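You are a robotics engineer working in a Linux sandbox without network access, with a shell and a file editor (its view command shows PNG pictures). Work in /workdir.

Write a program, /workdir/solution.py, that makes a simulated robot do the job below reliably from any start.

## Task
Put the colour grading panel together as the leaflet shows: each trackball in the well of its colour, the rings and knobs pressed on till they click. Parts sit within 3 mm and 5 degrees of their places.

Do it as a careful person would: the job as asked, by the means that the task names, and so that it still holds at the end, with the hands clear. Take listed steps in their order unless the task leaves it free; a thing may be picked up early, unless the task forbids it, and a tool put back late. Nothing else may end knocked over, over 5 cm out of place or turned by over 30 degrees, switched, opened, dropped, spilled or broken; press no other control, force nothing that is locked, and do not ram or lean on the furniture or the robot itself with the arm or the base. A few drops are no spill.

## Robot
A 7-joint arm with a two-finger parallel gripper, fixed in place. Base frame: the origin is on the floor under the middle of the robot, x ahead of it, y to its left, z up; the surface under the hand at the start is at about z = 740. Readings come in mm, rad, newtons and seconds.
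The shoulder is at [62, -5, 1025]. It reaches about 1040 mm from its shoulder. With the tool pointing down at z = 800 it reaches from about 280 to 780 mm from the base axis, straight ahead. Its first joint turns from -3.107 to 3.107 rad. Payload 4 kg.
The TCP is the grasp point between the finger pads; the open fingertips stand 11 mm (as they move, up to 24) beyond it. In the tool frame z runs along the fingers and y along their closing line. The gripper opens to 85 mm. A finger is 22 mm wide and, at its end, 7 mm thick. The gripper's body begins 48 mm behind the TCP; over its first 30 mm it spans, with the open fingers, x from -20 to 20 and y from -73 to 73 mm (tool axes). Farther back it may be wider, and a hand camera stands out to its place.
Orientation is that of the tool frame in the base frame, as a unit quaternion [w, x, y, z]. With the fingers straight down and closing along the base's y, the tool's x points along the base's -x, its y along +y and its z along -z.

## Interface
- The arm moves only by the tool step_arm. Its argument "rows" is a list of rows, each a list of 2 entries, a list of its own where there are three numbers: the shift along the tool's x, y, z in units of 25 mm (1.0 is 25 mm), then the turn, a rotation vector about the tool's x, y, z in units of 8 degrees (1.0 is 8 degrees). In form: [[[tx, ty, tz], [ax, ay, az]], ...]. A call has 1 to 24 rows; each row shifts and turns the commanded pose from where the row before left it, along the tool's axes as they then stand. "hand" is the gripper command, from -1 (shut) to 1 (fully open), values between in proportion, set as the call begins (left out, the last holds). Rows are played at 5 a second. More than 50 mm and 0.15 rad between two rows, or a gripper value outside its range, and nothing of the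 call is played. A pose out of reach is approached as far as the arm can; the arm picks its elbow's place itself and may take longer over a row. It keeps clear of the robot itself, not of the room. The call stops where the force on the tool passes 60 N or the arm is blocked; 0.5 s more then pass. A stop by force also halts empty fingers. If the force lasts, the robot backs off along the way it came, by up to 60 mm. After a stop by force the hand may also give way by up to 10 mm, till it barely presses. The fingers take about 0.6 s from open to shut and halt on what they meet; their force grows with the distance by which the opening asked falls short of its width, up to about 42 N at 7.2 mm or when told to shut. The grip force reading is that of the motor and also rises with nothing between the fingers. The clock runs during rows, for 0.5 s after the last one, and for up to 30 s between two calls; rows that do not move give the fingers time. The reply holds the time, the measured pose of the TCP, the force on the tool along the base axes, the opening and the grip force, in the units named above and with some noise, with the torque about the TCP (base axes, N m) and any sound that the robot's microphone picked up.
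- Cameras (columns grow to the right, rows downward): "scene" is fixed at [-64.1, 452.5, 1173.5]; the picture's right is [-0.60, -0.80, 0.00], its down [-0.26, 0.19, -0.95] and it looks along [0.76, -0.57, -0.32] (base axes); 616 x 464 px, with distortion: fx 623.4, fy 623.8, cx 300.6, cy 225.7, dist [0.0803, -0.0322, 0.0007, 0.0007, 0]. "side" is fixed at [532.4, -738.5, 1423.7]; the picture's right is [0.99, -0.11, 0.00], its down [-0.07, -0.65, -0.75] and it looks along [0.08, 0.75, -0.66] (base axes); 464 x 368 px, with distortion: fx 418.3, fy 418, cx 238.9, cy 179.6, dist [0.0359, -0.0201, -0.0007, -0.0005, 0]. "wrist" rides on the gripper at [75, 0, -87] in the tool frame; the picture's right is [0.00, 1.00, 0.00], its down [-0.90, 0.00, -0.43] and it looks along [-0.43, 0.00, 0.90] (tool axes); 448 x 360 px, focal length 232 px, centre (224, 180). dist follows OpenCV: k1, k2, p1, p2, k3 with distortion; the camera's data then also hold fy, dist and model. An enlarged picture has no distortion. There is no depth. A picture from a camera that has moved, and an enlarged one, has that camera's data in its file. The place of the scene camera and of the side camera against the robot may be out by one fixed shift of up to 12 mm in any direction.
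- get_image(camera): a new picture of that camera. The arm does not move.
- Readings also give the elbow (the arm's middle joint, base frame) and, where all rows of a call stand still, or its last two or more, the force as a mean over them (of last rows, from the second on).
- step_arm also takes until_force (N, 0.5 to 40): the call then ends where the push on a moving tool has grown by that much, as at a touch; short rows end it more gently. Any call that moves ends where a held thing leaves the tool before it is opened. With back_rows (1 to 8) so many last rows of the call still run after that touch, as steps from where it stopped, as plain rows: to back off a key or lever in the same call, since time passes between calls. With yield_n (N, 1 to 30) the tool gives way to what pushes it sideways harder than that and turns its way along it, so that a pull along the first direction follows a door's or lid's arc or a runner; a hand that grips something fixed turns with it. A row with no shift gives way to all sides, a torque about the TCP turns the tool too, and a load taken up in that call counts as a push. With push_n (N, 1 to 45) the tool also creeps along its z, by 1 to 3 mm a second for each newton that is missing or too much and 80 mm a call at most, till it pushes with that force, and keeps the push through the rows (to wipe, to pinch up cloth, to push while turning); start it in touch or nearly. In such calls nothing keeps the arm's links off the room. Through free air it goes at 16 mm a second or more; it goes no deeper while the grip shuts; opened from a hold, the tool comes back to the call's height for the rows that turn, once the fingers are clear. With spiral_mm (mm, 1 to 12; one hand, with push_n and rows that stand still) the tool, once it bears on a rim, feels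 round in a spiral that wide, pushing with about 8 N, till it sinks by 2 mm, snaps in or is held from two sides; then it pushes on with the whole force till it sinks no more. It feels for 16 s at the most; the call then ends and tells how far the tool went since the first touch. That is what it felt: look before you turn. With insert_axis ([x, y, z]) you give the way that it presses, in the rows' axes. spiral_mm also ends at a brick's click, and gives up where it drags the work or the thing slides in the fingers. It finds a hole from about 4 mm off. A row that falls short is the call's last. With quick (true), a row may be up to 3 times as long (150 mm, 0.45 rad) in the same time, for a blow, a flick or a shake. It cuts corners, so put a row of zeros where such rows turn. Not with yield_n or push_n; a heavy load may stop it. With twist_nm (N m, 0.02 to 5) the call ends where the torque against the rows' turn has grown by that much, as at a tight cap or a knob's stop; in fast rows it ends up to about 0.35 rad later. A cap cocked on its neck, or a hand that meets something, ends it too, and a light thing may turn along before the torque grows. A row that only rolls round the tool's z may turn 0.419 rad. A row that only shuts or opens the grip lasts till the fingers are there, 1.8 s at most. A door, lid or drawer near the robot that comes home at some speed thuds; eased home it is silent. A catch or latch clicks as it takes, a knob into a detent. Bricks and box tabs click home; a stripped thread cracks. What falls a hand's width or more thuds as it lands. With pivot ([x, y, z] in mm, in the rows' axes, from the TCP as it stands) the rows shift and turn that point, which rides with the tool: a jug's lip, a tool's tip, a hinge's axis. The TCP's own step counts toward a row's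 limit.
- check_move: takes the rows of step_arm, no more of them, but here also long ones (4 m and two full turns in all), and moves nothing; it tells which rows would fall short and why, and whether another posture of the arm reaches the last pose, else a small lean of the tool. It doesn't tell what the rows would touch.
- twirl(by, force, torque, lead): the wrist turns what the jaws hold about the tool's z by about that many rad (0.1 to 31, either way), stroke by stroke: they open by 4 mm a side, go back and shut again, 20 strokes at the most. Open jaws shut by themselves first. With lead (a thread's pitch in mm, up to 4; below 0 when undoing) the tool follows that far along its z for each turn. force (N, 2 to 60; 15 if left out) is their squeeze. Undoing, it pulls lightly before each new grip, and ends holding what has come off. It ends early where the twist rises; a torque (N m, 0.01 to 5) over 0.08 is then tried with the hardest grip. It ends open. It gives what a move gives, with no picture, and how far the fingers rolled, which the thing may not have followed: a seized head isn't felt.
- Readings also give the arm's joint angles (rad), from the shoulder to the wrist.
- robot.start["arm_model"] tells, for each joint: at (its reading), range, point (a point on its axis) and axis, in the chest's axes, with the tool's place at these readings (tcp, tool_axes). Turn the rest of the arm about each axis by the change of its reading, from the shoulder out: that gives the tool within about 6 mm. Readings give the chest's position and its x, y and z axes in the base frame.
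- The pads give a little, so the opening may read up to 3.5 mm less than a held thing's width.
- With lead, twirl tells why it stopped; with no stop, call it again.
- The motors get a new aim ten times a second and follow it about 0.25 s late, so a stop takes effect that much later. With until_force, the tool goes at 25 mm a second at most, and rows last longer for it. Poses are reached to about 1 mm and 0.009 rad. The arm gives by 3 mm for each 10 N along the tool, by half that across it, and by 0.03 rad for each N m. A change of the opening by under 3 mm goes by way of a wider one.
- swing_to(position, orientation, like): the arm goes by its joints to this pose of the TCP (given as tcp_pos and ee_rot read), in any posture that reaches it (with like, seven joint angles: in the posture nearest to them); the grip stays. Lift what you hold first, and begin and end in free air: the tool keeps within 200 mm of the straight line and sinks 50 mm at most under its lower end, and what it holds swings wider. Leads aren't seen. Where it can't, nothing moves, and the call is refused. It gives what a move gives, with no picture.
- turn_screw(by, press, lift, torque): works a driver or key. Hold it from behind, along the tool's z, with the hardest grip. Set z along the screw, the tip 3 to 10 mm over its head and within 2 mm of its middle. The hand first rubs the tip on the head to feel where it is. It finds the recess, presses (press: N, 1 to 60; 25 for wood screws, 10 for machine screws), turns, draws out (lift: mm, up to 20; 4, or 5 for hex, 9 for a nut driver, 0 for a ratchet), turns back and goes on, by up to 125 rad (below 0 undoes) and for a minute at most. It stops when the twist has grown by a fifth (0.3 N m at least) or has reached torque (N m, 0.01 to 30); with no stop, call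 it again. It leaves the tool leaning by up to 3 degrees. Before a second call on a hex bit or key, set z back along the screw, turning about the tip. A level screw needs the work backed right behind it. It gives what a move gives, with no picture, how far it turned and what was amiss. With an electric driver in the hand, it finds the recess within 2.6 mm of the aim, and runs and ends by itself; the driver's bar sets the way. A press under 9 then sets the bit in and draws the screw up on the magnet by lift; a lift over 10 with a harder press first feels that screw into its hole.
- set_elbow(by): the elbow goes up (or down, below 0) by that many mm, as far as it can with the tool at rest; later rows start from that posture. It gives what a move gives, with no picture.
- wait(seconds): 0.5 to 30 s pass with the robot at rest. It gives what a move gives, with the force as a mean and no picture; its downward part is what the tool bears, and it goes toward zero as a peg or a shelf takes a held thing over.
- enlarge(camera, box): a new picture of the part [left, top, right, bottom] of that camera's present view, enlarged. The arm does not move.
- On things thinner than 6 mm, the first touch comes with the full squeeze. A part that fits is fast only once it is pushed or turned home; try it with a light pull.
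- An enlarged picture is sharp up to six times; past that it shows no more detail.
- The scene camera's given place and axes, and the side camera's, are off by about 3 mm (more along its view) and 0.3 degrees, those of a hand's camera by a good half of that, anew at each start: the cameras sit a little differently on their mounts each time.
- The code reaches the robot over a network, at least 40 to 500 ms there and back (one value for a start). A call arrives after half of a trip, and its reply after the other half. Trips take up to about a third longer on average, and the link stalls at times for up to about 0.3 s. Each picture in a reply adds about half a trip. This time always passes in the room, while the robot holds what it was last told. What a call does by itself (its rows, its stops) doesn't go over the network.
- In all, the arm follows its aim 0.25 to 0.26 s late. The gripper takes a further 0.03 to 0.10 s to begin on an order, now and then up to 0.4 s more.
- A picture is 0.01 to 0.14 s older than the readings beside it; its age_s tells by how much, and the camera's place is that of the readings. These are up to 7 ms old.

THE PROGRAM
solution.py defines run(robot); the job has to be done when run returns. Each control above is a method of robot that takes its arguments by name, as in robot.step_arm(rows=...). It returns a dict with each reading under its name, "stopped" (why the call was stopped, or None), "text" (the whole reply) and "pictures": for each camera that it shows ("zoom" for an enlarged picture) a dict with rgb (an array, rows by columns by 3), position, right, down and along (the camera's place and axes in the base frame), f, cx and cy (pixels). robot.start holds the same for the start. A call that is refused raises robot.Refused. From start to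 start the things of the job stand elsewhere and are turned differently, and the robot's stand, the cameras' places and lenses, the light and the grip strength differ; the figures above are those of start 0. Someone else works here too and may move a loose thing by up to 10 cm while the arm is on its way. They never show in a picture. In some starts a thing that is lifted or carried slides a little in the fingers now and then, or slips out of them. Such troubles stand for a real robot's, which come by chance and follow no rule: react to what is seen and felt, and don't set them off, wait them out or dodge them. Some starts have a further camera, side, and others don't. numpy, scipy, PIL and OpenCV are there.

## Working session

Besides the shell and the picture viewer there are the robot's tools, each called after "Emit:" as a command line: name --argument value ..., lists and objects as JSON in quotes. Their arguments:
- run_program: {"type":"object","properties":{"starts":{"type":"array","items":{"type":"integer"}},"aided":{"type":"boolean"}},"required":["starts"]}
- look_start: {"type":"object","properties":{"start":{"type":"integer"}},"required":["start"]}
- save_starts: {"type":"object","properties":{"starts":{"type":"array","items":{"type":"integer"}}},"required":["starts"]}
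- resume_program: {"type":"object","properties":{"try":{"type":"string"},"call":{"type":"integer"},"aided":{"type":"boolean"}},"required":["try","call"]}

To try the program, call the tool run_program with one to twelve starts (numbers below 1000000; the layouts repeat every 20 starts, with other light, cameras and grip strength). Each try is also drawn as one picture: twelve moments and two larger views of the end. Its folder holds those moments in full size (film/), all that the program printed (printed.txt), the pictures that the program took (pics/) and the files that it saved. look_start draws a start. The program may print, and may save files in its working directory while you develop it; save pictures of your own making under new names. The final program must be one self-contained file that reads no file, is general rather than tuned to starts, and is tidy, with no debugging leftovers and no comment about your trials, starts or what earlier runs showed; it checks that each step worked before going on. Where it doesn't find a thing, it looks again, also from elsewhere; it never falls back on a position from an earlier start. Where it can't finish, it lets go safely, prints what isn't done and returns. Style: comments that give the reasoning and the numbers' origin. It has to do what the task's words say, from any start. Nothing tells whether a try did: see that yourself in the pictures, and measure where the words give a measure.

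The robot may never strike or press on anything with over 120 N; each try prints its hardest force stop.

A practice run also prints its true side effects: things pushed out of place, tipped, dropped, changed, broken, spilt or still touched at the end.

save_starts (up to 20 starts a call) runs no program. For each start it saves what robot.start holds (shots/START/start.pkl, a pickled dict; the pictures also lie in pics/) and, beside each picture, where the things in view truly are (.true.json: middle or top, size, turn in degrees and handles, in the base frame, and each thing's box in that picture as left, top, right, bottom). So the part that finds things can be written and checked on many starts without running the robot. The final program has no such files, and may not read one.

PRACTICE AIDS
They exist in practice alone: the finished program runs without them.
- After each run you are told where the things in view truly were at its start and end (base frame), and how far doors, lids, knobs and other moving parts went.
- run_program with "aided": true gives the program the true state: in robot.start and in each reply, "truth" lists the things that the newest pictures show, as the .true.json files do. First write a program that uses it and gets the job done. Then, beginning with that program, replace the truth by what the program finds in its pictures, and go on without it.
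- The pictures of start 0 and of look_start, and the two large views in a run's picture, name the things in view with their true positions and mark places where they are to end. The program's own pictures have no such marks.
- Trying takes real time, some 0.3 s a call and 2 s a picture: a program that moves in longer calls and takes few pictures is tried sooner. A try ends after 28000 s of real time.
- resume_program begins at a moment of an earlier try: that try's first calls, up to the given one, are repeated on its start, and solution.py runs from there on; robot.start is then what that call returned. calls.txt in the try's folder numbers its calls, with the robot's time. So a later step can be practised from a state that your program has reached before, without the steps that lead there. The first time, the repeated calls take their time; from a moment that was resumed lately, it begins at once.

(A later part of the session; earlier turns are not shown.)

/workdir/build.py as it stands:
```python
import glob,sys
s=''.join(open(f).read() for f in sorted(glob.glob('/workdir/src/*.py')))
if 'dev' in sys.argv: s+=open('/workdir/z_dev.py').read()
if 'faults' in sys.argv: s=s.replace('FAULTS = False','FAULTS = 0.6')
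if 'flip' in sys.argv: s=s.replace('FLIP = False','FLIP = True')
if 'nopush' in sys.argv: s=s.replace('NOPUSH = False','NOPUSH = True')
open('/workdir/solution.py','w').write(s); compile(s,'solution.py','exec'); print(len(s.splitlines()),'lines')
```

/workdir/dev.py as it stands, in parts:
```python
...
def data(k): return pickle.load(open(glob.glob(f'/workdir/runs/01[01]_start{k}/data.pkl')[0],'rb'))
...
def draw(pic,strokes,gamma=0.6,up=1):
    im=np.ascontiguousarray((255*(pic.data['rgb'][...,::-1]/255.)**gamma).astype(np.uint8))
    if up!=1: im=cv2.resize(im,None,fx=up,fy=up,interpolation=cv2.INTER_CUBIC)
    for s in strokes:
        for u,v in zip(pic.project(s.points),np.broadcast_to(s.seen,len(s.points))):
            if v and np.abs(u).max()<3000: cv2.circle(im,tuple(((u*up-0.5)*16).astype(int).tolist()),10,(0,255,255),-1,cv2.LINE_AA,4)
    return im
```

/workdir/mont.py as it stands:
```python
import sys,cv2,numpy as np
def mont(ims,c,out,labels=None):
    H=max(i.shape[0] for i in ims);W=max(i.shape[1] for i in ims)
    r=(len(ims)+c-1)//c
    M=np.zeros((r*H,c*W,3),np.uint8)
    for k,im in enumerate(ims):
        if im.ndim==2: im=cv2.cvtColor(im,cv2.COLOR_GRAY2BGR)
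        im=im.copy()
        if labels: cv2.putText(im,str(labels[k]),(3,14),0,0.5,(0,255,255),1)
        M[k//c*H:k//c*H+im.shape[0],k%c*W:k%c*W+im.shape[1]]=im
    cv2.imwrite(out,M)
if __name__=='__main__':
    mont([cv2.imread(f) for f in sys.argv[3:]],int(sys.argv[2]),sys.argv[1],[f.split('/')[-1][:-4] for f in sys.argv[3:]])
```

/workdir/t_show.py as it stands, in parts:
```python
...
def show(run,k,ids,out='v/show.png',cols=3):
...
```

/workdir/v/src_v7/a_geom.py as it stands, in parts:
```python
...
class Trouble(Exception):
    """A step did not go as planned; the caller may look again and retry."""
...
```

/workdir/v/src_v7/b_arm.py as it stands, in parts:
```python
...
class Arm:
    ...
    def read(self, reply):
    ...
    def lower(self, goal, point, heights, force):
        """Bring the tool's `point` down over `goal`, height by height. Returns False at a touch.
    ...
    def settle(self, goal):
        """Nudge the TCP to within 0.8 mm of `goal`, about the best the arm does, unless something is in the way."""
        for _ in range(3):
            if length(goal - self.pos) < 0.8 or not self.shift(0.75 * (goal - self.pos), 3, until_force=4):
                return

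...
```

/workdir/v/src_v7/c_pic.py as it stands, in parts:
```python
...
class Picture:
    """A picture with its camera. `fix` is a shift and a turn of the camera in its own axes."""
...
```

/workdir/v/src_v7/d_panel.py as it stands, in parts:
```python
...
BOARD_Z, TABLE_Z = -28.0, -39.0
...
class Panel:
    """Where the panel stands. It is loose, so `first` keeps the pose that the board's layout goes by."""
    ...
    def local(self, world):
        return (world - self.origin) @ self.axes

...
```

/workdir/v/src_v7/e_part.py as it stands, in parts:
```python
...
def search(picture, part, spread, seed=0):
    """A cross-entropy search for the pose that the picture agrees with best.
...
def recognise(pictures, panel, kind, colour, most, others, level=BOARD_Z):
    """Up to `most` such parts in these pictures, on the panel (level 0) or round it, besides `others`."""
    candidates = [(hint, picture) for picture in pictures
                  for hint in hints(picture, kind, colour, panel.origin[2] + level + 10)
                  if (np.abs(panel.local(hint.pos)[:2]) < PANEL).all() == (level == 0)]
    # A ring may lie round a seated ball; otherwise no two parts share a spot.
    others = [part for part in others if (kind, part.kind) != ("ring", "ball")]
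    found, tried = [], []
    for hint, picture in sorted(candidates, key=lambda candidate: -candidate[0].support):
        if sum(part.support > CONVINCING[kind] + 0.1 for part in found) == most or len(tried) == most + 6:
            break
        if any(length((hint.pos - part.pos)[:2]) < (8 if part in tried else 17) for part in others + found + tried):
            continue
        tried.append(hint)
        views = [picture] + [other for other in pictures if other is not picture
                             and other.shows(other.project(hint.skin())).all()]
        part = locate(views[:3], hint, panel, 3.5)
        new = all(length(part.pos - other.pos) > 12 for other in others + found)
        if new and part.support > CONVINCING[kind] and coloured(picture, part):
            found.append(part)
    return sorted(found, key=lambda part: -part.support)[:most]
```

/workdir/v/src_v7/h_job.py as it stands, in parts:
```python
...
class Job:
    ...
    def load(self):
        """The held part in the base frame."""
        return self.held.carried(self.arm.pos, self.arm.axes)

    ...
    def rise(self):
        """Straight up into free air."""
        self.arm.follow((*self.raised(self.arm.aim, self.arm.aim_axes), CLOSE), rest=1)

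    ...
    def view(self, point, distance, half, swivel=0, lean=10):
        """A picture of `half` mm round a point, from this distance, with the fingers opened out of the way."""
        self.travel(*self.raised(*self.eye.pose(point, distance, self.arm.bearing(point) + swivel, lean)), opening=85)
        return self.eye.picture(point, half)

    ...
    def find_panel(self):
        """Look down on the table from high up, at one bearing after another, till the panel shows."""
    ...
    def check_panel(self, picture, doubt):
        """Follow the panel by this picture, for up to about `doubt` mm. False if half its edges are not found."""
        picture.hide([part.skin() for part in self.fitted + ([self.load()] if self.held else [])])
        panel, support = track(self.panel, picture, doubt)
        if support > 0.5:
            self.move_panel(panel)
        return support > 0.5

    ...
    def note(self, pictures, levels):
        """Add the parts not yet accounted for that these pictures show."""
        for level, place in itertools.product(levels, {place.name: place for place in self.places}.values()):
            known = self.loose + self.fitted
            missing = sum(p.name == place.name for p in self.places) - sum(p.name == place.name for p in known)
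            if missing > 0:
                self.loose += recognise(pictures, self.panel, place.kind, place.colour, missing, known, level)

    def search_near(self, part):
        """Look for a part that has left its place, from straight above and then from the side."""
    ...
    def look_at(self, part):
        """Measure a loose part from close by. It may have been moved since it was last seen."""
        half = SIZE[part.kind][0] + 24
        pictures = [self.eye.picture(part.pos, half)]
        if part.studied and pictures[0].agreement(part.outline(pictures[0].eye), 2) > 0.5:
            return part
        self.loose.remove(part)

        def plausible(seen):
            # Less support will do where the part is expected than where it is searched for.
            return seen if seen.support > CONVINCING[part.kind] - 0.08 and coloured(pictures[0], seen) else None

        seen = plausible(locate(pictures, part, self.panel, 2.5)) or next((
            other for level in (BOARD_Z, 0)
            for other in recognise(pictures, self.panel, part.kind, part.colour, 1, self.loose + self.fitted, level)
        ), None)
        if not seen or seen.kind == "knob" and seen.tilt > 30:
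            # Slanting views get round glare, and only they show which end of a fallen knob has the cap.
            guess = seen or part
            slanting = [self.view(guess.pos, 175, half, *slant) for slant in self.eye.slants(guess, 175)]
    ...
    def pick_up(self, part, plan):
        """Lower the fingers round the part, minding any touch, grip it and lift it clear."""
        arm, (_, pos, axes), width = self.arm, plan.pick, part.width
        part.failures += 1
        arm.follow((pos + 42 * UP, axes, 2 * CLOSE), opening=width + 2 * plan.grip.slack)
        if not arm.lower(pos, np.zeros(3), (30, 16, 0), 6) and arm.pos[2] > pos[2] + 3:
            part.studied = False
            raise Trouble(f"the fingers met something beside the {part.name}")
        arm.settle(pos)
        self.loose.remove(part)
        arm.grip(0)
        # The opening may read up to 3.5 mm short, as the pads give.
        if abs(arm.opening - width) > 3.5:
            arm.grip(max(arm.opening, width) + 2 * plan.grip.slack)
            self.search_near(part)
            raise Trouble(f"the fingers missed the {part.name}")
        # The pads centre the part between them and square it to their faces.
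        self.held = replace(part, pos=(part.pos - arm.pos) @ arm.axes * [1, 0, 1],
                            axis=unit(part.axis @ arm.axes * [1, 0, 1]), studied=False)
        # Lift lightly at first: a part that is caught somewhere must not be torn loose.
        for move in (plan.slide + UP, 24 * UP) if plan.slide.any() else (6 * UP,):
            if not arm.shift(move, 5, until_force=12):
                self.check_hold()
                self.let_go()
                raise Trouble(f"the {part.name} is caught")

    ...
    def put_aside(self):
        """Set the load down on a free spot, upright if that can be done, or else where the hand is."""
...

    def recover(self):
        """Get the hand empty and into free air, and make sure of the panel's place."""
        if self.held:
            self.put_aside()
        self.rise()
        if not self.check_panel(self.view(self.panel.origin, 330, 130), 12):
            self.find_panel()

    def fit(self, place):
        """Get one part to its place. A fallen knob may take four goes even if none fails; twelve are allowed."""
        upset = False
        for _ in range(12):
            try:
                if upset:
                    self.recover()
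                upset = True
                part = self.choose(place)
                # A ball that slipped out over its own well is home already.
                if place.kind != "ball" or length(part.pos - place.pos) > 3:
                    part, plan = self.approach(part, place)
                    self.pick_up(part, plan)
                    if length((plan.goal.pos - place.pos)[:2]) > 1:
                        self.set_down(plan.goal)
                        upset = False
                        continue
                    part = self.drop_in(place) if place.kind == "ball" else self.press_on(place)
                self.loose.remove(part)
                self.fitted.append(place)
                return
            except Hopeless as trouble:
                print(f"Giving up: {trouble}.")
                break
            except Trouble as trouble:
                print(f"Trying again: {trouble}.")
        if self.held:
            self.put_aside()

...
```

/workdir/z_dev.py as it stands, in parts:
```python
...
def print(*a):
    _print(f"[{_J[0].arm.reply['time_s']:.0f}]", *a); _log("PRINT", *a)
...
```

Emit:
run_program --starts '[21,22,25,27,29,32,36,38]'

```text
start 21: the program ran to its end; ended at 486 s after 322 calls; force stops 0; side effects: none; picture: runs/026_start21/film.png
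truly, at the start (base frame, mm): blue trackball middle [679.0, 203.0, 769.0], turned 20.0 degrees; green trackball middle [585.0, 291.0, 769.0], turned 157.0 degrees; red trackball middle [717.0, 292.0, 769.0], turned 7.0 degrees; trackball ring middle [558.0, -266.0, 758.0], turned -127.0 degrees; trackball ring middle [528.0, -141.0, 758.0], turned -65.0 degrees; trackball ring middle [709.0, -212.0, 758.0], turned -174.0 degrees; panel knob middle [648.0, -191.0, 760.0], turned -30.0 degrees; panel knob middle [800.0, 27.0, 749.0], turned 112.0 degrees; panel knob middle [481.0, -17.0, 749.0], turned 10.0 degrees; panel knob middle [474.0, -212.0, 749.0], turned 13.0 degrees; panel parts board middle [640.0, 30.0, 761.0], turned -90.0 degrees; grading panel middle [685.0, 30.0, 771.0], turned -90.0 degrees
truly, at the end (base frame, mm): blue trackball middle [655.0, 115.0, 784.0], turned -29.0 degrees; green trackball middle [655.0, 30.0, 784.0], turned 127.0 degrees; red trackball middle [655.0, -55.0, 784.0], turned -13.0 degrees; trackball ring middle [655.0, -55.0, 786.0], turned -101.0 degrees; trackball ring middle [655.0, 30.0, 786.0], turned -53.0 degrees; trackball ring middle [655.0, 115.0, 786.0], turned -154.0 degrees; panel knob middle [727.0, 65.0, 790.0], turned 0.0 degrees; panel knob middle [727.0, -75.0, 790.0], turned -111.0 degrees; panel knob middle [727.0, 135.0, 790.0], turned 20.0 degrees; panel knob middle [727.0, -5.0, 790.0], turned 33.0 degrees; grading panel middle [685.0, 30.0, 771.0], turned -90.0 degrees; panel parts board middle [640.0, 30.0, 761.0], turned -90.0 degrees; grading panel leaflet middle [968.0, 93.0, 873.0], turned -85.0 degrees
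[156] Trying again: the ring slipped out.
[204] Trying again: the ring slipped out.
[289] Trying again: the knob slipped out.
[483] The panel is together.

start 22: the program ran to its end; ended at 719 s after 392 calls; force stops 0; side effects: none; picture: runs/026_start22/film.png
truly, at the start (base frame, mm): blue trackball middle [223.0, 529.0, 758.0], turned 6.0 degrees; green trackball middle [291.0, 627.0, 769.0], turned 134.0 degrees; red trackball middle [568.0, 433.0, 758.0], turned -102.0 degrees; trackball ring middle [287.0, 210.0, 758.0], turned 148.0 degrees; trackball ring middle [496.0, 82.0, 758.0], turned -100.0 degrees; trackball ring middle [267.0, 77.0, 755.0], turned -106.0 degrees; panel knob middle [360.0, 636.0, 760.0], turned -174.0 degrees; panel knob middle [523.0, 549.0, 760.0], turned -32.0 degrees; panel knob middle [311.0, 288.0, 760.0], turned -87.0 degrees; panel knob middle [296.0, 514.0, 760.0], turned -43.0 degrees; grading panel middle [435.0, 380.0, 771.0], turned -90.0 degrees; red t-shirt middle [594.0, -189.0, 774.0]
truly, at the end (base frame, mm): blue trackball middle [403.0, 463.0, 784.0], turned 38.0 degrees; green trackball middle [404.0, 378.0, 784.0], turned 121.0 degrees; red trackball middle [404.0, 294.0, 784.0], turned 155.0 degrees; trackball ring middle [321.0, 288.0, 762.0], turned 147.0 degrees; trackball ring middle [403.0, 464.0, 786.0], turned -60.0 degrees; trackball ring middle [404.0, 379.0, 786.0], turned -118.0 degrees; panel knob middle [476.0, 414.0, 790.0], turned 156.0 degrees; panel knob middle [476.0, 344.0, 790.0], turned -172.0 degrees; panel knob middle [311.0, 288.0, 760.0], turned -87.0 degrees; panel knob middle [475.0, 484.0, 790.0], turned -63.0 degrees; grading panel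 middle [434.0, 379.0, 771.0], turned -90.0 degrees; panel parts board middle [390.0, 380.0, 761.0], turned -90.0 degrees; grading panel leaflet middle [724.0, 442.0, 873.0], turned -95.0 degrees
[160] Trying again: the ring slipped out.
[214] Trying again: the ring slipped out.
[292] Trying again: the ring does not go on.
[381] Giving up: no ring is to be seen.
[409] Trying again: the knob slipped out.
[510] Trying again: the knob is no longer where it was.
[684] Giving up: no knob is to be seen.
[717] Not done: ring, knob.

start 25: the program ran to its end; ended at 438 s after 278 calls; force stops 0; side effects: none; picture: runs/026_start25/film.png
truly, at the start (base frame, mm): blue trackball middle [636.0, 166.0, 769.0], turned -103.0 degrees; green trackball middle [422.0, 87.0, 769.0], turned -18.0 degrees; red trackball middle [510.0, 197.0, 769.0], turned -116.0 degrees; trackball ring middle [384.0, -296.0, 754.0], turned 103.0 degrees; trackball ring middle [647.0, -283.0, 758.0], turned 52.0 degrees; trackball ring middle [534.0, -377.0, 756.0], turned -37.0 degrees; panel knob middle [410.0, 38.0, 760.0], turned 167.0 degrees; panel knob middle [375.0, -96.0, 749.0], turned 178.0 degrees; panel knob middle [449.0, -214.0, 760.0], turned 130.0 degrees; panel knob middle [602.0, -358.0, 760.0], turned -113.0 degrees
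truly, at the end (base frame, mm): blue trackball middle [555.0, 15.0, 784.0], turned -123.0 degrees; green trackball middle [555.0, -70.0, 784.0], turned -48.0 degrees; red trackball middle [555.0, -155.0, 784.0], turned 144.0 degrees; trackball ring middle [555.0, -155.0, 786.0], turned 132.0 degrees; trackball ring middle [555.0, 15.0, 786.0], turned 82.0 degrees; trackball ring middle [555.0, -70.0, 786.0], turned 42.0 degrees; panel knob middle [627.0, 35.0, 790.0], turned 155.0 degrees; panel knob middle [627.0, -105.0, 790.0], turned 163.0 degrees; panel knob middle [627.0, -35.0, 790.0], turned 105.0 degrees; panel knob middle [627.0, -175.0, 790.0], turned -113.0 degrees; grading panel middle [585.0, -70.0, 771.0], turned -90.0 degrees; panel parts board middle [540.0, -70.0, 761.0], turned -90.0 degrees; grading panel leaflet middle [888.0, -129.0, 873.0], turned -90.0 degrees
[205] Trying again: the ring slipped out.
[321] Trying again: the knob slipped out.
[372] Trying again: the knob slipped out.
[433] The panel is together.

start 27: the program ran to its end; ended at 499 s after 314 calls; force stops 0; side effects: none; picture: runs/026_start27/film.png
truly, at the start (base frame, mm): blue trackball middle [470.0, -40.0, 769.0], turned 158.0 degrees; green trackball middle [510.0, -107.0, 769.0], turned 92.0 degrees; red trackball middle [763.0, -212.0, 758.0], turned -46.0 degrees; trackball ring middle [434.0, -138.0, 754.0], turned -17.0 degrees; trackball ring middle [466.0, -416.0, 756.0], turned -20.0 degrees; trackball ring middle [580.0, -377.0, 758.0], turned -91.0 degrees; panel knob middle [524.0, -58.0, 760.0], turned 44.0 degrees; panel knob middle [746.0, 31.0, 749.0], turned -56.0 degrees; panel knob middle [528.0, 153.0, 760.0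], turned 109.0 degrees; panel knob middle [511.0, -288.0, 760.0], turned -29.0 degrees; panel parts board middle [590.0, -120.0, 761.0], turned -90.0 degrees; grading panel middle [635.0, -120.0, 771.0], turned -90.0 degrees
truly, at the end (base frame, mm): blue trackball middle [605.0, -35.0, 784.0], turned 157.0 degrees; green trackball middle [605.0, -120.0, 784.0], turned 72.0 degrees; red trackball middle [605.0, -204.0, 784.0], turned -87.0 degrees; trackball ring middle [605.0, -120.0, 786.0], turned -27.0 degrees; trackball ring middle [605.0, -205.0, 786.0], turned 12.0 degrees; trackball ring middle [605.0, -35.0, 786.0], turned -11.0 degrees; panel knob middle [677.0, -155.0, 790.0], turned 50.0 degrees; panel knob middle [677.0, -15.0, 790.0], turned -56.0 degrees; panel knob middle [677.0, -225.0, 790.0], turned 62.0 degrees; panel knob middle [677.0, -85.0, 790.0], turned -10.0 degrees; grading panel middle [635.0, -120.0, 771.0], turned -90.0 degrees; panel parts board middle [590.0, -120.0, 761.0], turned -90.0 degrees; grading panel leaflet middle [926.0, -109.0, 873.0], turned -93.0 degrees
[163] Trying again: the ring slipped out.
[226] Trying again: the ring slipped out.
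[345] Trying again: the knob slipped out.
[398] Trying again: the knob slipped out.
[453] Trying again: the knob slipped out.
[494] The panel is together.

start 29: the program ran to its end; ended at 453 s after 287 calls; force stops 0; side effects: none; picture: runs/026_start29/film.png
truly, at the start (base frame, mm): blue trackball middle [471.0, 310.0, 769.0], turned -172.0 degrees; green trackball middle [533.0, 284.0, 769.0], turned -54.0 degrees; red trackball middle [701.0, 272.0, 758.0], turned 65.0 degrees; trackball ring middle [416.0, -174.0, 758.0], turned 3.0 degrees; trackball ring middle [540.0, -180.0, 758.0], turned 90.0 degrees; trackball ring middle [631.0, -226.0, 758.0], turned -61.0 degrees; panel knob middle [655.0, 201.0, 760.0], turned 33.0 degrees; panel knob middle [450.0, 101.0, 760.0], turned 94.0 degrees; panel knob middle [713.0, 195.0, 749.0], turned 152.0 degrees; panel knob middle [727.0, 76.0, 749.0], turned -47.0 degrees; grading panel middle [585.0, 30.0, 771.0], turned -90.0 degrees; panel parts board middle [540.0, 30.0, 761.0], turned -90.0 degrees
truly, at the end (base frame, mm): blue trackball middle [555.0, 115.0, 784.0], turned 158.0 degrees; green trackball middle [555.0, 30.0, 784.0], turned -123.0 degrees; red trackball middle [555.0, -55.0, 784.0], turned 26.0 degrees; trackball ring middle [555.0, 30.0, 786.0], turned 34.0 degrees; trackball ring middle [555.0, -55.0, 786.0], turned 109.0 degrees; trackball ring middle [555.0, 115.0, 786.0], turned -30.0 degrees; panel knob middle [627.0, -75.0, 790.0], turned -23.0 degrees; panel knob middle [627.0, 65.0, 790.0], turned 84.0 degrees; panel knob middle [627.0, 135.0, 790.0], turned 151.0 degrees; panel knob middle [627.0, -5.0, 790.0], turned -30.0 degrees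; grading panel middle [585.0, 30.0, 771.0], turned -90.0 degrees; panel parts board middle [540.0, 30.0, 761.0], turned -90.0 degrees; grading panel leaflet middle [876.0, 14.0, 873.0], turned -89.0 degrees
[166] Trying again: the ring slipped out.
[187] Trying again: the ring slipped out.
[288] Trying again: the knob slipped out.
[354] Trying again: the knob slipped out.
[449] The panel is together.

start 32: the program ran to its end; ended at 454 s after 284 calls; force stops 0; side effects: none; picture: runs/026_start32/film.png
truly, at the start (base frame, mm): blue trackball middle [529.0, -9.0, 758.0], turned -77.0 degrees; green trackball middle [558.0, -222.0, 769.0], turned 152.0 degrees; red trackball middle [711.0, 146.0, 769.0], turned 180.0 degrees; trackball ring middle [585.0, -416.0, 758.0], turned -75.0 degrees; trackball ring middle [770.0, -416.0, 758.0], turned 1.0 degrees; trackball ring middle [847.0, -328.0, 754.0], turned 159.0 degrees; panel knob middle [615.0, -265.0, 760.0], turned 40.0 degrees; panel knob middle [587.0, -158.0, 760.0], turned -67.0 degrees; panel knob middle [571.0, 143.0, 760.0], turned -80.0 degrees; panel knob middle [766.0, 83.0, 760.0], turned 141.0 degrees
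truly, at the end (base frame, mm): blue trackball middle [705.0, -35.0, 784.0], turned -77.0 degrees; green trackball middle [704.0, -120.0, 784.0], turned 160.0 degrees; red trackball middle [705.0, -205.0, 784.0], turned 71.0 degrees; trackball ring middle [705.0, -120.0, 786.0], turned -44.0 degrees; trackball ring middle [705.0, -35.0, 786.0], turned 32.0 degrees; trackball ring middle [705.0, -205.0, 786.0], turned 173.0 degrees; panel knob middle [777.0, -155.0, 790.0], turned 36.0 degrees; panel knob middle [777.0, -15.0, 790.0], turned -47.0 degrees; panel knob middle [777.0, -85.0, 790.0], turned -111.0 degrees; panel knob middle [777.0, -225.0, 790.0], turned 105.0 degrees; grading panel middle [735.0, -120.0, 771.0], turned -90.0 degrees; panel parts board middle [690.0, -120.0, 761.0], turned -90.0 degrees; grading panel leaflet middle [985.0, -48.0, 873.0], turned -83.0 degrees
[157] Trying again: the ring slipped out.
[296] Trying again: the knob slipped out.
[350] Trying again: the knob slipped out.
[451] The panel is together.

start 36: the program ran to its end; ended at 517 s after 286 calls; force stops 0; side effects: none; picture: runs/026_start36/film.png
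truly, at the start (base frame, mm): blue trackball middle [731.0, 246.0, 769.0], turned -73.0 degrees; green trackball middle [619.0, 260.0, 769.0], turned -56.0 degrees; red trackball middle [580.0, -62.0, 769.0], turned 35.0 degrees; trackball ring middle [577.0, -305.0, 758.0], turned -142.0 degrees; trackball ring middle [699.0, -291.0, 758.0], turned 61.0 degrees; trackball ring middle [845.0, -270.0, 754.0], turned 4.0 degrees; panel knob middle [511.0, -49.0, 749.0], turned 160.0 degrees; panel knob middle [523.0, 126.0, 749.0], turned 155.0 degrees; panel knob middle [527.0, -214.0, 749.0], turned 128.0 degrees; panel knob middle [520.0, 166.0, 749.0], turned -155.0 degrees
truly, at the end (base frame, mm): blue trackball middle [705.0, 65.0, 784.0], turned -13.0 degrees; green trackball middle [705.0, -19.0, 784.0], turned -87.0 degrees; red trackball middle [706.0, -105.0, 784.0], turned 34.0 degrees; trackball ring middle [705.0, -20.0, 786.0], turned -112.0 degrees; trackball ring middle [705.0, 65.0, 786.0], turned 157.0 degrees; trackball ring middle [705.0, -105.0, 786.0], turned 17.0 degrees; panel knob middle [777.0, -55.0, 790.0], turned 164.0 degrees; panel knob middle [777.0, -125.0, 790.0], turned 134.0 degrees; panel knob middle [777.0, 15.0, 790.0], turned 128.0 degrees; panel knob middle [777.0, 85.0, 790.0], turned -165.0 degrees; grading panel middle [735.0, -20.0, 771.0], turned -90.0 degrees; panel parts board middle [690.0, -20.0, 761.0], turned -90.0 degrees; grading panel leaflet middle [1032.0, 56.0, 873.0], turned -110.0 degrees
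[216] Trying again: the ring slipped out.
[310] Trying again: the knob slipped out.
[372] Trying again: the knob slipped out.
[434] Trying again: the knob slipped out.
[510] The panel is together.

start 38: the program ran to its end; ended at 715 s after 433 calls; force stops 0; side effects: none; picture: runs/026_start38/film.png
truly, at the start (base frame, mm): blue trackball middle [664.0, 135.0, 769.0], turned -83.0 degrees; green trackball middle [478.0, 146.0, 769.0], turned -109.0 degrees; red trackball middle [709.0, 14.0, 758.0], turned 149.0 degrees; trackball ring middle [407.0, -279.0, 758.0], turned 90.0 degrees; trackball ring middle [441.0, -167.0, 758.0], turned -91.0 degrees; trackball ring middle [612.0, -418.0, 758.0], turned -94.0 degrees; panel knob middle [402.0, 105.0, 760.0], turned 25.0 degrees; panel knob middle [412.0, -105.0, 760.0], turned 35.0 degrees; panel knob middle [642.0, -360.0, 760.0], turned 37.0 degrees; panel knob middle [729.0, -264.0, 749.0], turned -81.0 degrees; grading panel middle [585.0, -120.0, 771.0], turned -90.0 degrees; panel parts board middle [540.0, -120.0, 761.0], turned -90.0 degrees
truly, at the end (base frame, mm): blue trackball middle [555.0, -34.0, 784.0], turned -88.0 degrees; green trackball middle [555.0, -119.0, 784.0], turned -136.0 degrees; red trackball middle [555.0, -204.0, 784.0], turned 105.0 degrees; trackball ring middle [555.0, -35.0, 787.0], turned 126.0 degrees; trackball ring middle [555.0, -205.0, 786.0], turned -76.0 degrees; trackball ring middle [555.0, -120.0, 786.0], turned -66.0 degrees; panel knob middle [627.0, -225.0, 790.0], turned -15.0 degrees; panel knob middle [627.0, -15.0, 790.0], turned 58.0 degrees; panel knob middle [627.0, -155.0, 790.0], turned 58.0 degrees;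 panel knob middle [627.0, -85.0, 790.0], turned -70.0 degrees; grading panel middle [585.0, -120.0, 771.0], turned -90.0 degrees; panel parts board middle [540.0, -120.0, 761.0], turned -90.0 degrees; grading panel leaflet middle [878.0, -99.0, 873.0], turned -97.0 degrees
[158] Trying again: the fingers met something beside the ring.
[183] Trying again: the ring slipped out.
[213] Trying again: something is in the way of the ring.
[246] Trying again: the ring is no longer where it was.
[269] Trying again: the ring slipped out.
[295] Trying again: something is in the way of the ring.
[333] Trying again: something is in the way of the ring.
[368] Trying again: something is in the way of the ring.
[405] Trying again: something is in the way of the ring.
[442] Trying again: something is in the way of the ring.
[479] Trying again: something is in the way of the ring.
[514] Trying again: something is in the way of the ring.
[710] Not done: ring.
```

```bash
cd /workdir && grep -n -v "^  #" runs/026_start38/log.txt | grep -v ":track\|:load\|: -> held\|:let_go\|:plan" | sed 's/blue ball[^;]*; green ball[^;]*; red ball[^;]*;//' | cut -c1-230 | sed -n '16,62p'
```

```text
94: -> red ball[124.1 134.1 -21. ] t0 h0 s0.88
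102:drop_in
117:is_home True
118:===== fit ring[-30.  85.   7.] t0 h0 s0.00
121:look_at ring[-143.7  -47.   -15.8] t11 h91 s0.84
123: -> ring[-144.   -47.1  -21.2] t0 h168 s0.80
126:look_at ring[-144.   -47.1  -21.2] t0 h168 s0.80
128: -> ring[-143.9  -46.9  -21.2] t0 h69 s0.90
134:PRINT Trying again: the fingers met something beside the ring.
135:recover
142:look_at ring[-178.2 -159.2  -21.2] t0 h80 s0.82
144: -> ring[-178.3 -159.2  -21.2] t0 h-65 s0.83
152:press_on
153:FAULT ring at [-31.5  86.4  57.7]
155:search_near
158:loose ring[  26.9 -298.2  -21.2] t0 h-109 s0.81; knob[ 143.9 -144.2  -30.5] t0 h179 s0.99; knob[-183.   224.9  -19.5] t0 h-48 s0.93; knob[  56.8 -240.2  -19.5] t0 h-25 s0.92; knob[-173.1   15.   -19.5] t0 h-32 s0.88; ring[-144
159:PRINT Trying again: the ring slipped out.
160:recover
167:look_at ring[  26.9 -298.2  -21.3] t0 h-109 s0.81
169: -> ring[  26.6 -298.5  -21.2] t0 h28 s0.76
179:press_on
188:PRINT Trying again: something is in the way of the ring.
189:recover
190:set_down
202:look_at ring[-143.7  -47.1  -21.3] t0 h69 s0.90
208:search_near
211:loose knob[ 144.2 -144.3  -30.5] t0 h179 s0.99; knob[-182.7  224.9  -19.5] t0 h-48 s0.93; knob[  57.1 -240.3  -19.5] t0 h-25 s0.92; knob[-172.8   14.9  -19.5] t0 h-32 s0.88; ring[-147.7  -82.5  -21.3] t0 h90 s0.75; ring[-133.9
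214:loose knob[ 144.2 -144.3  -30.5] t0 h179 s0.99; knob[-182.7  224.9  -19.5] t0 h-48 s0.93; knob[  57.1 -240.3  -19.5] t0 h-25 s0.92; knob[-172.8   14.9  -19.5] t0 h-32 s0.88; ring[-147.7  -82.5  -21.3] t0 h90 s0.75; ring[-133.9
215:PRINT Trying again: the ring is no longer where it was.
216:recover
223:look_at ring[-147.9  -82.3  -21.3] t0 h90 s0.75
225: -> ring[-147.9  -82.8  -21.2] t0 h-153 s0.86
235:press_on
237:search_near
240:loose knob[ 144.1 -144.   -30.5] t0 h179 s0.99; knob[-182.9  225.   -19.5] t0 h-48 s0.93; knob[  57.  -240.   -19.5] t0 h-25 s0.92; knob[-173.    15.1  -19.5] t0 h-32 s0.88; ring[-134.  -180.8  -21.3] t0 h180 s0.83; ring[-148.
241:PRINT Trying again: the ring slipped out.
242:recover
249:look_at ring[-134.  -180.7  -21.3] t0 h180 s0.83
251: -> ring[-134.5 -180.6  -21.2] t0 h-178 s0.83
260:press_on
269:PRINT Trying again: something is in the way of the ring.
270:recover
271:set_down
283:look_at ring[-148.8  -83.2  -16.9] t9 h21 s0.88
285: -> ring[-149.2  -83.5  -21.2] t0 h-7 s0.83
288:look_at ring[-149.2  -83.5  -21.2] t0 h-7 s0.83
290: -> ring[-149.   -83.3  -21.2] t0 h-163 s0.86
```

```bash
cd /workdir && grep -n -v "^  #" runs/026_start22/log.txt | grep -v ":track\|:load\|: -> held\|:let_go\|:plan" | cut -c1-200 | sed -n '19,56p'
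```

```text
116:===== fit ring[-30.  85.   7.] t0 h0 s0.00
119:look_at ring[-147.7 -170.1  -21.3] t0 h94 s0.78
121: -> ring[-147.9 -170.5  -21.2] t0 h-142 s0.74
129:press_on
130:FAULT ring at [-127.7 -128.4   56.6]
132:search_near
135:loose ring[  61.3 -298.6  -21.3] t0 h-95 s0.79; ring[-167.9 -303.4  -24.3] t17 h-107 s0.78; knob[ 87.9 168.9 -19.5] t0 h166 s0.92; knob[-74.7 255.7 -19.5] t0 h-159 s0.88; knob[-123.6  -92.4  -19.5
138:loose ring[  61.3 -298.6  -21.3] t0 h-95 s0.79; ring[-167.9 -303.4  -24.3] t17 h-107 s0.78; knob[ 87.9 168.9 -19.5] t0 h166 s0.92; knob[-74.7 255.7 -19.5] t0 h-159 s0.88; knob[-123.6  -92.4  -19.5
139:PRINT Trying again: the ring slipped out.
140:recover
147:look_at ring[  61.2 -297.9  -21.3] t0 h-95 s0.79
149: -> ring[  61.2 -297.8  -21.2] t0 h158 s0.81
158:press_on
173:===== fit ring[-30.   0.   7.] t0 h0 s0.00
176:look_at ring[-168.3 -303.4  -24.3] t17 h-107 s0.78
178: -> ring[-167.8 -302.9  -23.7] t18 h-111 s0.69
186:press_on
187:FAULT ring at [-49.  -38.9  59.7]
189:search_near
192:loose knob[ 87.5 168.9 -19.5] t0 h166 s0.92; knob[-75.1 255.7 -19.5] t0 h-159 s0.88; knob[-124.   -92.5  -19.5] t0 h91 s0.87; knob[-139.1  133.4  -19.5] t0 h94 s0.86; ring[-55.8 -42.4   6.8] t0 h-
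193:PRINT Trying again: the ring slipped out.
194:recover
201:look_at ring[-55.6 -41.8   6.8] t0 h-131 s0.83
203: -> ring[-55.4 -42.8   6.8] t0 h-84 s0.65
211:press_on
257:PRINT Trying again: the ring does not go on.
258:recover
259:set_down
271:look_at ring[ -25.  -201.4  -21.2] t0 h0 s0.79
273: -> ring[ -26.1 -201.7  -21.2] t0 h-172 s0.82
283:press_on
298:===== fit ring[-30. -85.   7.] t0 h0 s0.00
311:loose knob[ 89.2 170.6 -19.5] t0 h166 s0.92; knob[-73.1 257.9 -19.5] t0 h-159 s0.88; knob[-123.   -90.1  -19.5] t0 h91 s0.87; knob[-137.5  135.8  -19.5] t0 h94 s0.86
324:loose knob[ 89.2 170.6 -19.5] t0 h166 s0.92; knob[-73.1 257.9 -19.5] t0 h-159 s0.88; knob[-123.   -90.1  -19.5] t0 h91 s0.87; knob[-137.5  135.8  -19.5] t0 h94 s0.86
337:loose knob[ 89.2 170.6 -19.5] t0 h166 s0.92; knob[-73.1 257.9 -19.5] t0 h-159 s0.88; knob[-123.   -90.1  -19.5] t0 h91 s0.87; knob[-137.5  135.8  -19.5] t0 h94 s0.86
338:PRINT Giving up: no ring is to be seen.
339:===== fit knob[ 42.  105.   11.5] t0 h0 s0.00
342:look_at knob[ 89.2 170.6 -19.5] t0 h166 s0.92
```

```bash
cd /workdir && sed -n '121,158p;179,188p' runs/026_start38/log.txt | cut -c1-150; sed -n '158p' runs/026_start38/log.txt | cut -c200-; sed -n '211,256p' runs/026_start22/log.txt | cut -c1-330 | head -24
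```

```text
look_at ring[-143.7  -47.   -15.8] t11 h91 s0.84
  #82 pic 23
 -> ring[-144.   -47.1  -21.2] t0 h168 s0.80
plan 0.0 held[ 0.   0.  15.6] lean0.0 roll0.0 s0.00 slack 7 slide [0. 0. 0.] pick [-144.   -47.1   -5.7] goal ring[-30.  85.   7.] t0 h0 s0.00 0.1s
  #83 t152 step_ 8 {'hand': 0.69} [-143.4  -47.3   57.1] y-20 l0 F[ 0.4  0.7 -0.1] w72.3  
look_at ring[-144.   -47.1  -21.2] t0 h168 s0.80
  #84 pic 24
 -> ring[-143.9  -46.9  -21.2] t0 h69 s0.90
plan 0.0 held[ 0.   0.  15.6] lean0.0 roll0.0 s0.00 slack 7 slide [0. 0. 0.] pick [-143.9  -46.9   -5.7] goal ring[-30.  85.   7.] t0 h0 s0.00 0.1s
  #85 t154 step_ 2 {'hand': 0.69} [-144.6  -47.2   35.6] y-20 l0 F[ 0.   0.4 -0.2] w72.3  
  #86 t155 step_ 3 {'until_force': 6} [-143.8  -46.5   24.8] y-20 l0 F[0.3 0.6 0.2] w72.3  
  #87 t156 step_ 3 {'until_force': 6} [-143.6  -48.1    9.8] y-20 l0 F[-0.4  0.   0. ] w72.3  
  #88 t158 step_ 4 {'until_force': 6} [-144.   -47.     0.8] y-20 l0 F[-0.3  1.   2.4] w72.3  stopped in row 4: the force on the tool changed by as mu
PRINT Trying again: the fingers met something beside the ring.
recover
  #89 t160 step_ 8  [-145.   -46.3   56.8] y-20 l0 F[0.3 0.5 0. ] w72.3  
  #90 t162 step_ 7 {'hand': 1.0} [-46.3   9.7 232.5] y-12 l10 F[-0.2  0.3 -0.4] w85.4  
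  #91 pic 25
track [ 0.1  0.2 -0. ] -0.01 s1.00
plan 0.0 held[ 0.   0.  15.6] lean0.0 roll0.0 s0.00 slack 7 slide [0. 0. 0.] pick [-178.2 -159.2   -5.7] goal ring[-30.  85.   7.] t0 h0 s0.00 0.1s
  #92 t165 step_ 8 {'hand': 0.69} [-177.2 -158.2   55.7] y-40 l0 F[-0.4  0.   0.5] w72.3  
look_at ring[-178.2 -159.2  -21.2] t0 h80 s0.82
  #93 pic 26
 -> ring[-178.3 -159.2  -21.2] t0 h-65 s0.83
plan 0.0 held[ 0.   0.  15.6] lean0.0 roll0.0 s0.00 slack 7 slide [0. 0. 0.] pick [-178.3 -159.2   -5.7] goal ring[-30.  85.   7.] t0 h0 s0.00 0.1s
  #94 t167 step_ 2 {'hand': 0.69} [-177.9 -158.7   35.4] y-40 l0 F[ 0.2 -0.4 -0.7] w72.3  
  #95 t169 step_ 3 {'until_force': 6} [-178.1 -160.2   24.5] y-40 l0 F[-0.8 -0.2  0.6] w72.3  
  #96 t170 step_ 3 {'until_force': 6} [-179.1 -159.1   10.4] y-40 l0 F[-0.6 -0.3 -1.2] w72.3  
  #97 t172 step_ 4 {'until_force': 6} [-178.5 -159.4   -5.5] y-40 l0 F[0.3 0.9 0.3] w72.3  
  #98 t173 step_ 2 {'hand': -1.0} [-178.5 -159.3   -5.3] y-40 l0 F[-0.4 -0.2  0.1] w57.4  
  #99 t174 step_ 2 {'until_force': 12} [-177.7 -159.8    0.4] y-40 l0 F[ 0.3  0.7 -0.4] w57.4  
press_on
FAULT ring at [-31.5  86.4  57.7]
  #102 t181 step_ 18  [-31.1  85.8  49.3] y0 l0 F[ 0.2 -0.6 -0.4] w0.1  the held thing left the tool
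search_near
  #103 t183 step_ 6 {'hand': 1.0} [-79.8  87.1 203.4] y-3 l10 F[-0.7  0.2 -0.1] w85.2  
  #104 pic 27
loose ring[  26.9 -298.2  -21.2] t0 h-109 s0.81; knob[ 143.9 -144.2  -30.5] t0 h179 s0.99; knob[-183.   224.9  -19.5] t0 h-48 s0.93; knob[  56.8 -240.
press_on
  #118 t209 step_ 22  [-31.3  84.2  47.4] y-0 l0 F[-0.2  0.2  0.5] w57.3  
  #119 pic 30
track [-0.5 -0.3  0. ] 0.04 s1.00
load held[-0.1 -0.  15.6] lean-0.1 roll-0.0 s0.76
  #120 pic 31
 -> held[ 0.4 -0.3 14.9] lean-0.6 roll-0.7 s0.83
  #121 t212 step_ 3 {'until_force': 6} [-29.1  83.8  41. ] y-0 l1 F[-0.5  0.5  0.9] w57.3  stopped in row 3: the force on the tool changed by as much 
  #122 t213 step_ 2 {'until_force': 9} [-29.5  83.9  40.8] y-0 l1 F[ 0.2  0.5 -0.2] w57.3  stopped in row 2: the force on the tool changed by as much 
PRINT Trying again: something is in the way of the ring.
5] t0 h-32 s0.88; ring[-144.1  -47.1  -21.2] t0 h69 s0.90; ring[-148.   -82.5  -21.2] t0 h90 s0.75
press_on
  #140 t233 step_ 10  [-30.6  -1.   48.6] y50 l0 F[ 0.7  1.3 -0.6] w57.3  
  #141 pic 34
track [0.2 0.3 0. ] -0.14 s0.99
load held[-0.4  0.  15.5] lean0.2 roll0.0 s0.65
  #142 pic 35
 -> held[ 2.6  0.5 11.4] lean-5.7 roll-2.0 s0.79
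  #143 t236 step_ 5  [-31.8  -1.6  43.1] y50 l6 F[ 0.2  0.4 -1. ] w57.3  
  #144 pic 36
track [-0.1  0.2  0. ] 0.10 s0.99
load held[ 2.6  0.5 11.4] lean-5.7 roll-2.0 s0.79
  #145 pic 37
 -> held[ 2.5 -0.  11.2] lean-5.7 roll-1.8 s0.79
  #146 t238 step_ 3 {'until_force': 6} [-30.8  -1.   32.3] y50 l6 F[-0.1 -0.6 -0.1] w57.3  
  #147 t239 step_ 1 {'until_force': 9} [-30.9  -1.   29. ] y50 l6 F[ 0.   0.4 -0.8] w57.3  
  #148 t239 step_ 1 {'until_force': 9} [-30.6  -1.7  25.3] y50 l6 F[-0.5 -0.6  0.5] w57.3  
  #149 t241 step_ 9 {'until_force': 9} [-30.3  -1.9  24.3] y50 l6 F[0.3 0.9 0.1] w57.3  stopped in row 6: the force on the tool changed by as much as was asked; the commanded pose now lies on the row's line, as far along as the tool got
  #150 t242 step_ 2  [-30.8  -1.   26.6] y50 l6 F[-0.4  0.3 -0.6] w57.3  
  #151 t247 step_ 3 {'push_n': 12, 'spiral_mm': 4} [-30.6  -0.9  20.9] y50 l6 F[-0.6  1.6  1.1] w57.3  time_s: 246.8 tcp_pos: [404.5, 379.1, 800.6] ee_rot: [0.008, 0.906, 0.421, -0.048] force: [-0.6, 1.6, 1.1] mean force: [-0.58, 0.34, 6.37] moment: [0.0, 0.01, 0.0] gripper_width: 57.3 grip_force: 31.1 joint angles: [1.007, 0.82
  #152 t248 step_ 4 {'until_force': 10} [-30.7  -0.1  30.2] y50 l5 F[-0.5  0.3 -0.1] w57.3  
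  #153 t250 step_ 6  [-30.5  -1.1  43.9] y50 l6 F[-0.1 -0.3 -0.5] w57.3  
  #154 pic 38
track [0.1 0.  0. ] 0.03 s1.00
load held[ 2.5 -0.  11.2] lean-5.7 roll-1.8 s0.79
```

```bash
cd /workdir && cat > t_two.py <<'E'
from dev import *
import re
ims=[]
for run,line in (('026_start38',(155,158)),('026_start38',(179,188)),('026_start38',(126,128)),('026_start22',(132,139))):
    D=pickle.load(open(f'runs/{run}/data.pkl','rb')); L=open(f'runs/{run}/log.txt').read().splitlines()[line[0]-1:line[1]]
    ids=[int(m.group(1)) for l in L for m in [re.search(r'pic (\d+)',l)] if m]; print(run,ids)
    for i in ids[:2]: ims.append(cv2.resize(draw(Picture(D['pics'][i]['pic'],D['fix']),[]),(560,450),interpolation=cv2.INTER_CUBIC))
while len(ims)%3: ims.append(ims[0]*0)
cv2.imwrite('v/show.png',np.vstack([np.hstack(ims[i:i+3]) for i in range(0,len(ims),3)]))
E
python t_two.py
```

```text
026_start38 [27]
026_start38 [30, 31]
026_start38 [24]
026_start22 [24, 25]
```

View /workdir/v/show.png

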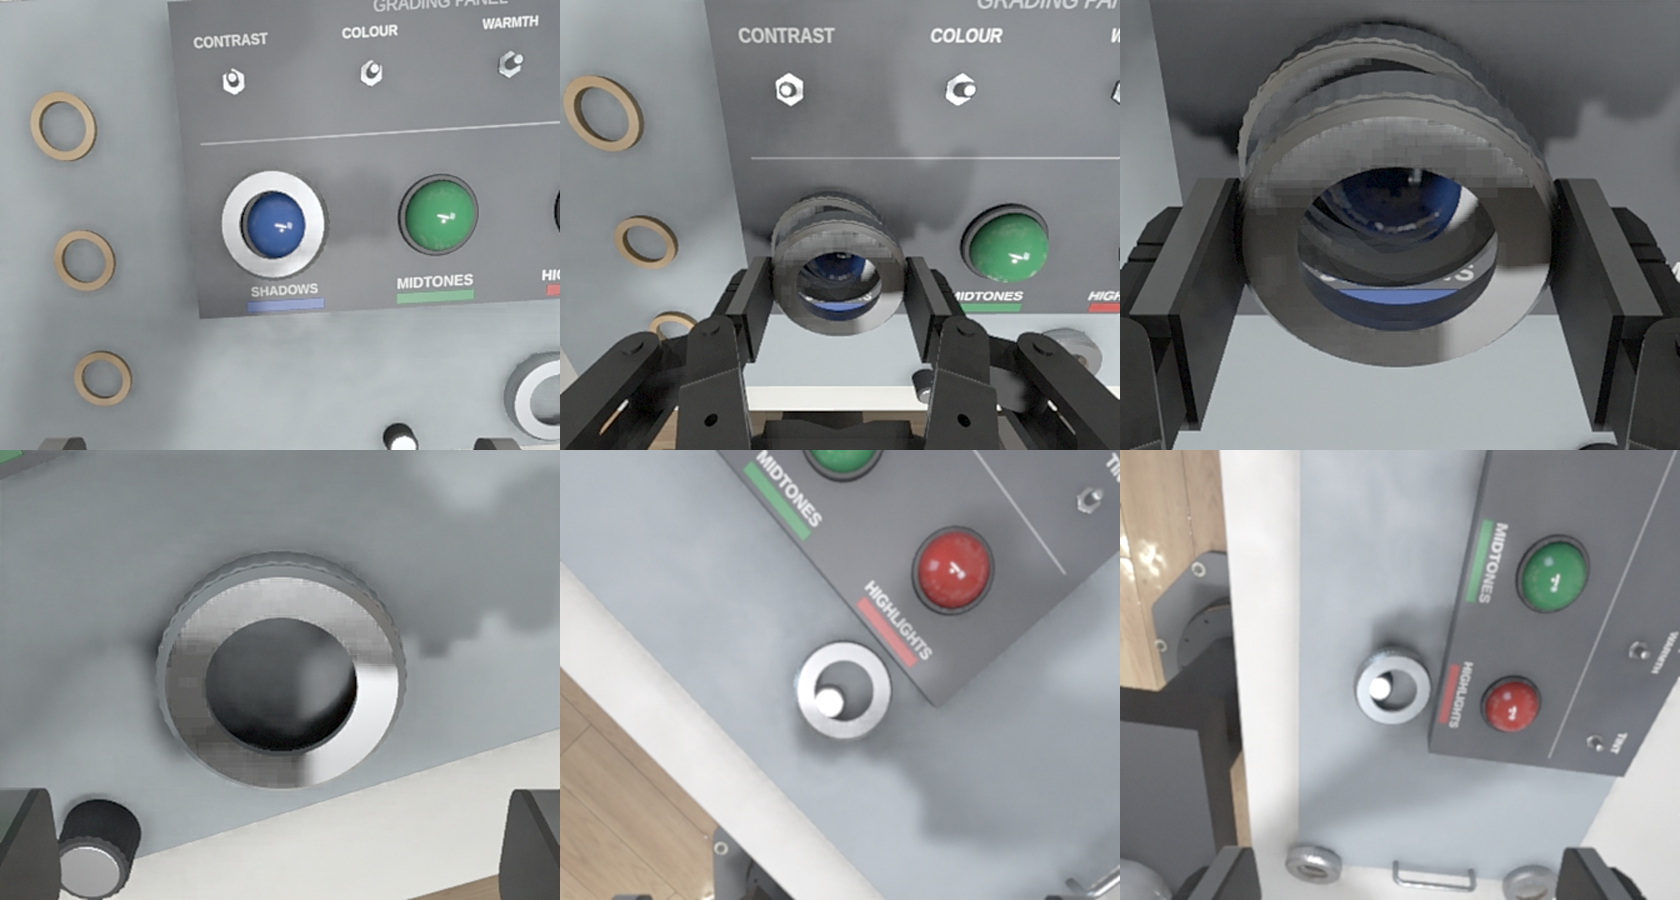

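```bash
cd /workdir && python - <<'E'
s=open('/workdir/src/e_part.py').read()
old='''    # A ring may lie round a seated ball; otherwise no two parts share a spot.
    others = [part for part in others if (kind, part.kind) != ("ring", "ball")]
'''
new='''    # A ring may lie round a ball or a knob; otherwise no two parts share a spot.
    others = [part for part in others if kind != "ring" or part.kind == "ring"]
'''
assert old in s
open('/workdir/src/e_part.py','w').write(s.replace(old,new))
s=open('/workdir/src/h_job.py').read()
old='''        if not arm.lower(pos, np.zeros(3), (30, 16, 0), 6) and arm.pos[2] > pos[2] + 3:
            part.studied = False
            raise Trouble(f"the fingers met something beside the {part.name}")
        arm.settle(pos)
        self.loose.remove(part)
'''
new='''        self.loose.remove(part)
        if not arm.lower(pos, np.zeros(3), (30, 16, 0), 6) and arm.pos[2] > pos[2] + 3:
            self.search_near(part)
            raise Trouble(f"the fingers met something beside the {part.name}")
        arm.settle(pos)
'''
assert old in s
s=s.replace(old,new)
old=s[s.index("    def recover(self):"):s.index("    def fit(self, place):")]
new='''    def recover(self):
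        """Get the hand empty and into free air; make sure of the panel's place and of what has fallen on it."""
        if self.held:
            self.put_aside()
        self.rise()
        picture = self.view(self.panel.origin, 330, 130)
        if self.check_panel(picture, 12):
            self.note([picture], [0])
        else:
            self.find_panel()

'''
open('/workdir/src/h_job.py','w').write(s.replace(old,new))
E
cat > t_two2.py <<'E'
from dev import *
for run,i,level in (('026_start22',24,BOARD_Z),('026_start22',25,BOARD_Z),('026_start38',27,0),('026_start38',28,0)):
    D=pickle.load(open(f'runs/{run}/data.pkl','rb')); panel=Panel(*D['panel']); p=Picture(D['pics'][i]['pic'],D['fix'])
    print(run,i,[(panel.local(r.pos),round(r.tilt),round(r.support,2)) for r in recognise([p],panel,'ring','',1,[],level)])
E
python t_two2.py
```

```text
026_start22 24 [(array([-112.13,  -91.79,  -17.45]), 8, np.float64(0.76))]
026_start22 25 [(array([-112.54,  -93.04,  -21.25]), 0, np.float64(0.75))]
026_start38 27 [(array([-29.98,  88.48,  12.54]), 12, np.float64(0.85))]
026_start38 28 [(array([-29.64,  89.14,   9.93]), 6, np.float64(0.88))]
```

```bash
cd /workdir && python - <<'E'
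s=open('/workdir/src/h_job.py').read()
old='''        if self.check_panel(picture, 12):
            self.note([picture], [0])
        else:
            self.find_panel()
'''
new='''        self.note([picture], [0])
        if not self.check_panel(picture, 12):
            self.find_panel()
'''
assert old in s
open('/workdir/src/h_job.py','w').write(s.replace(old,new))
E
python build.py dev faults
```

```text
1738 lines
```

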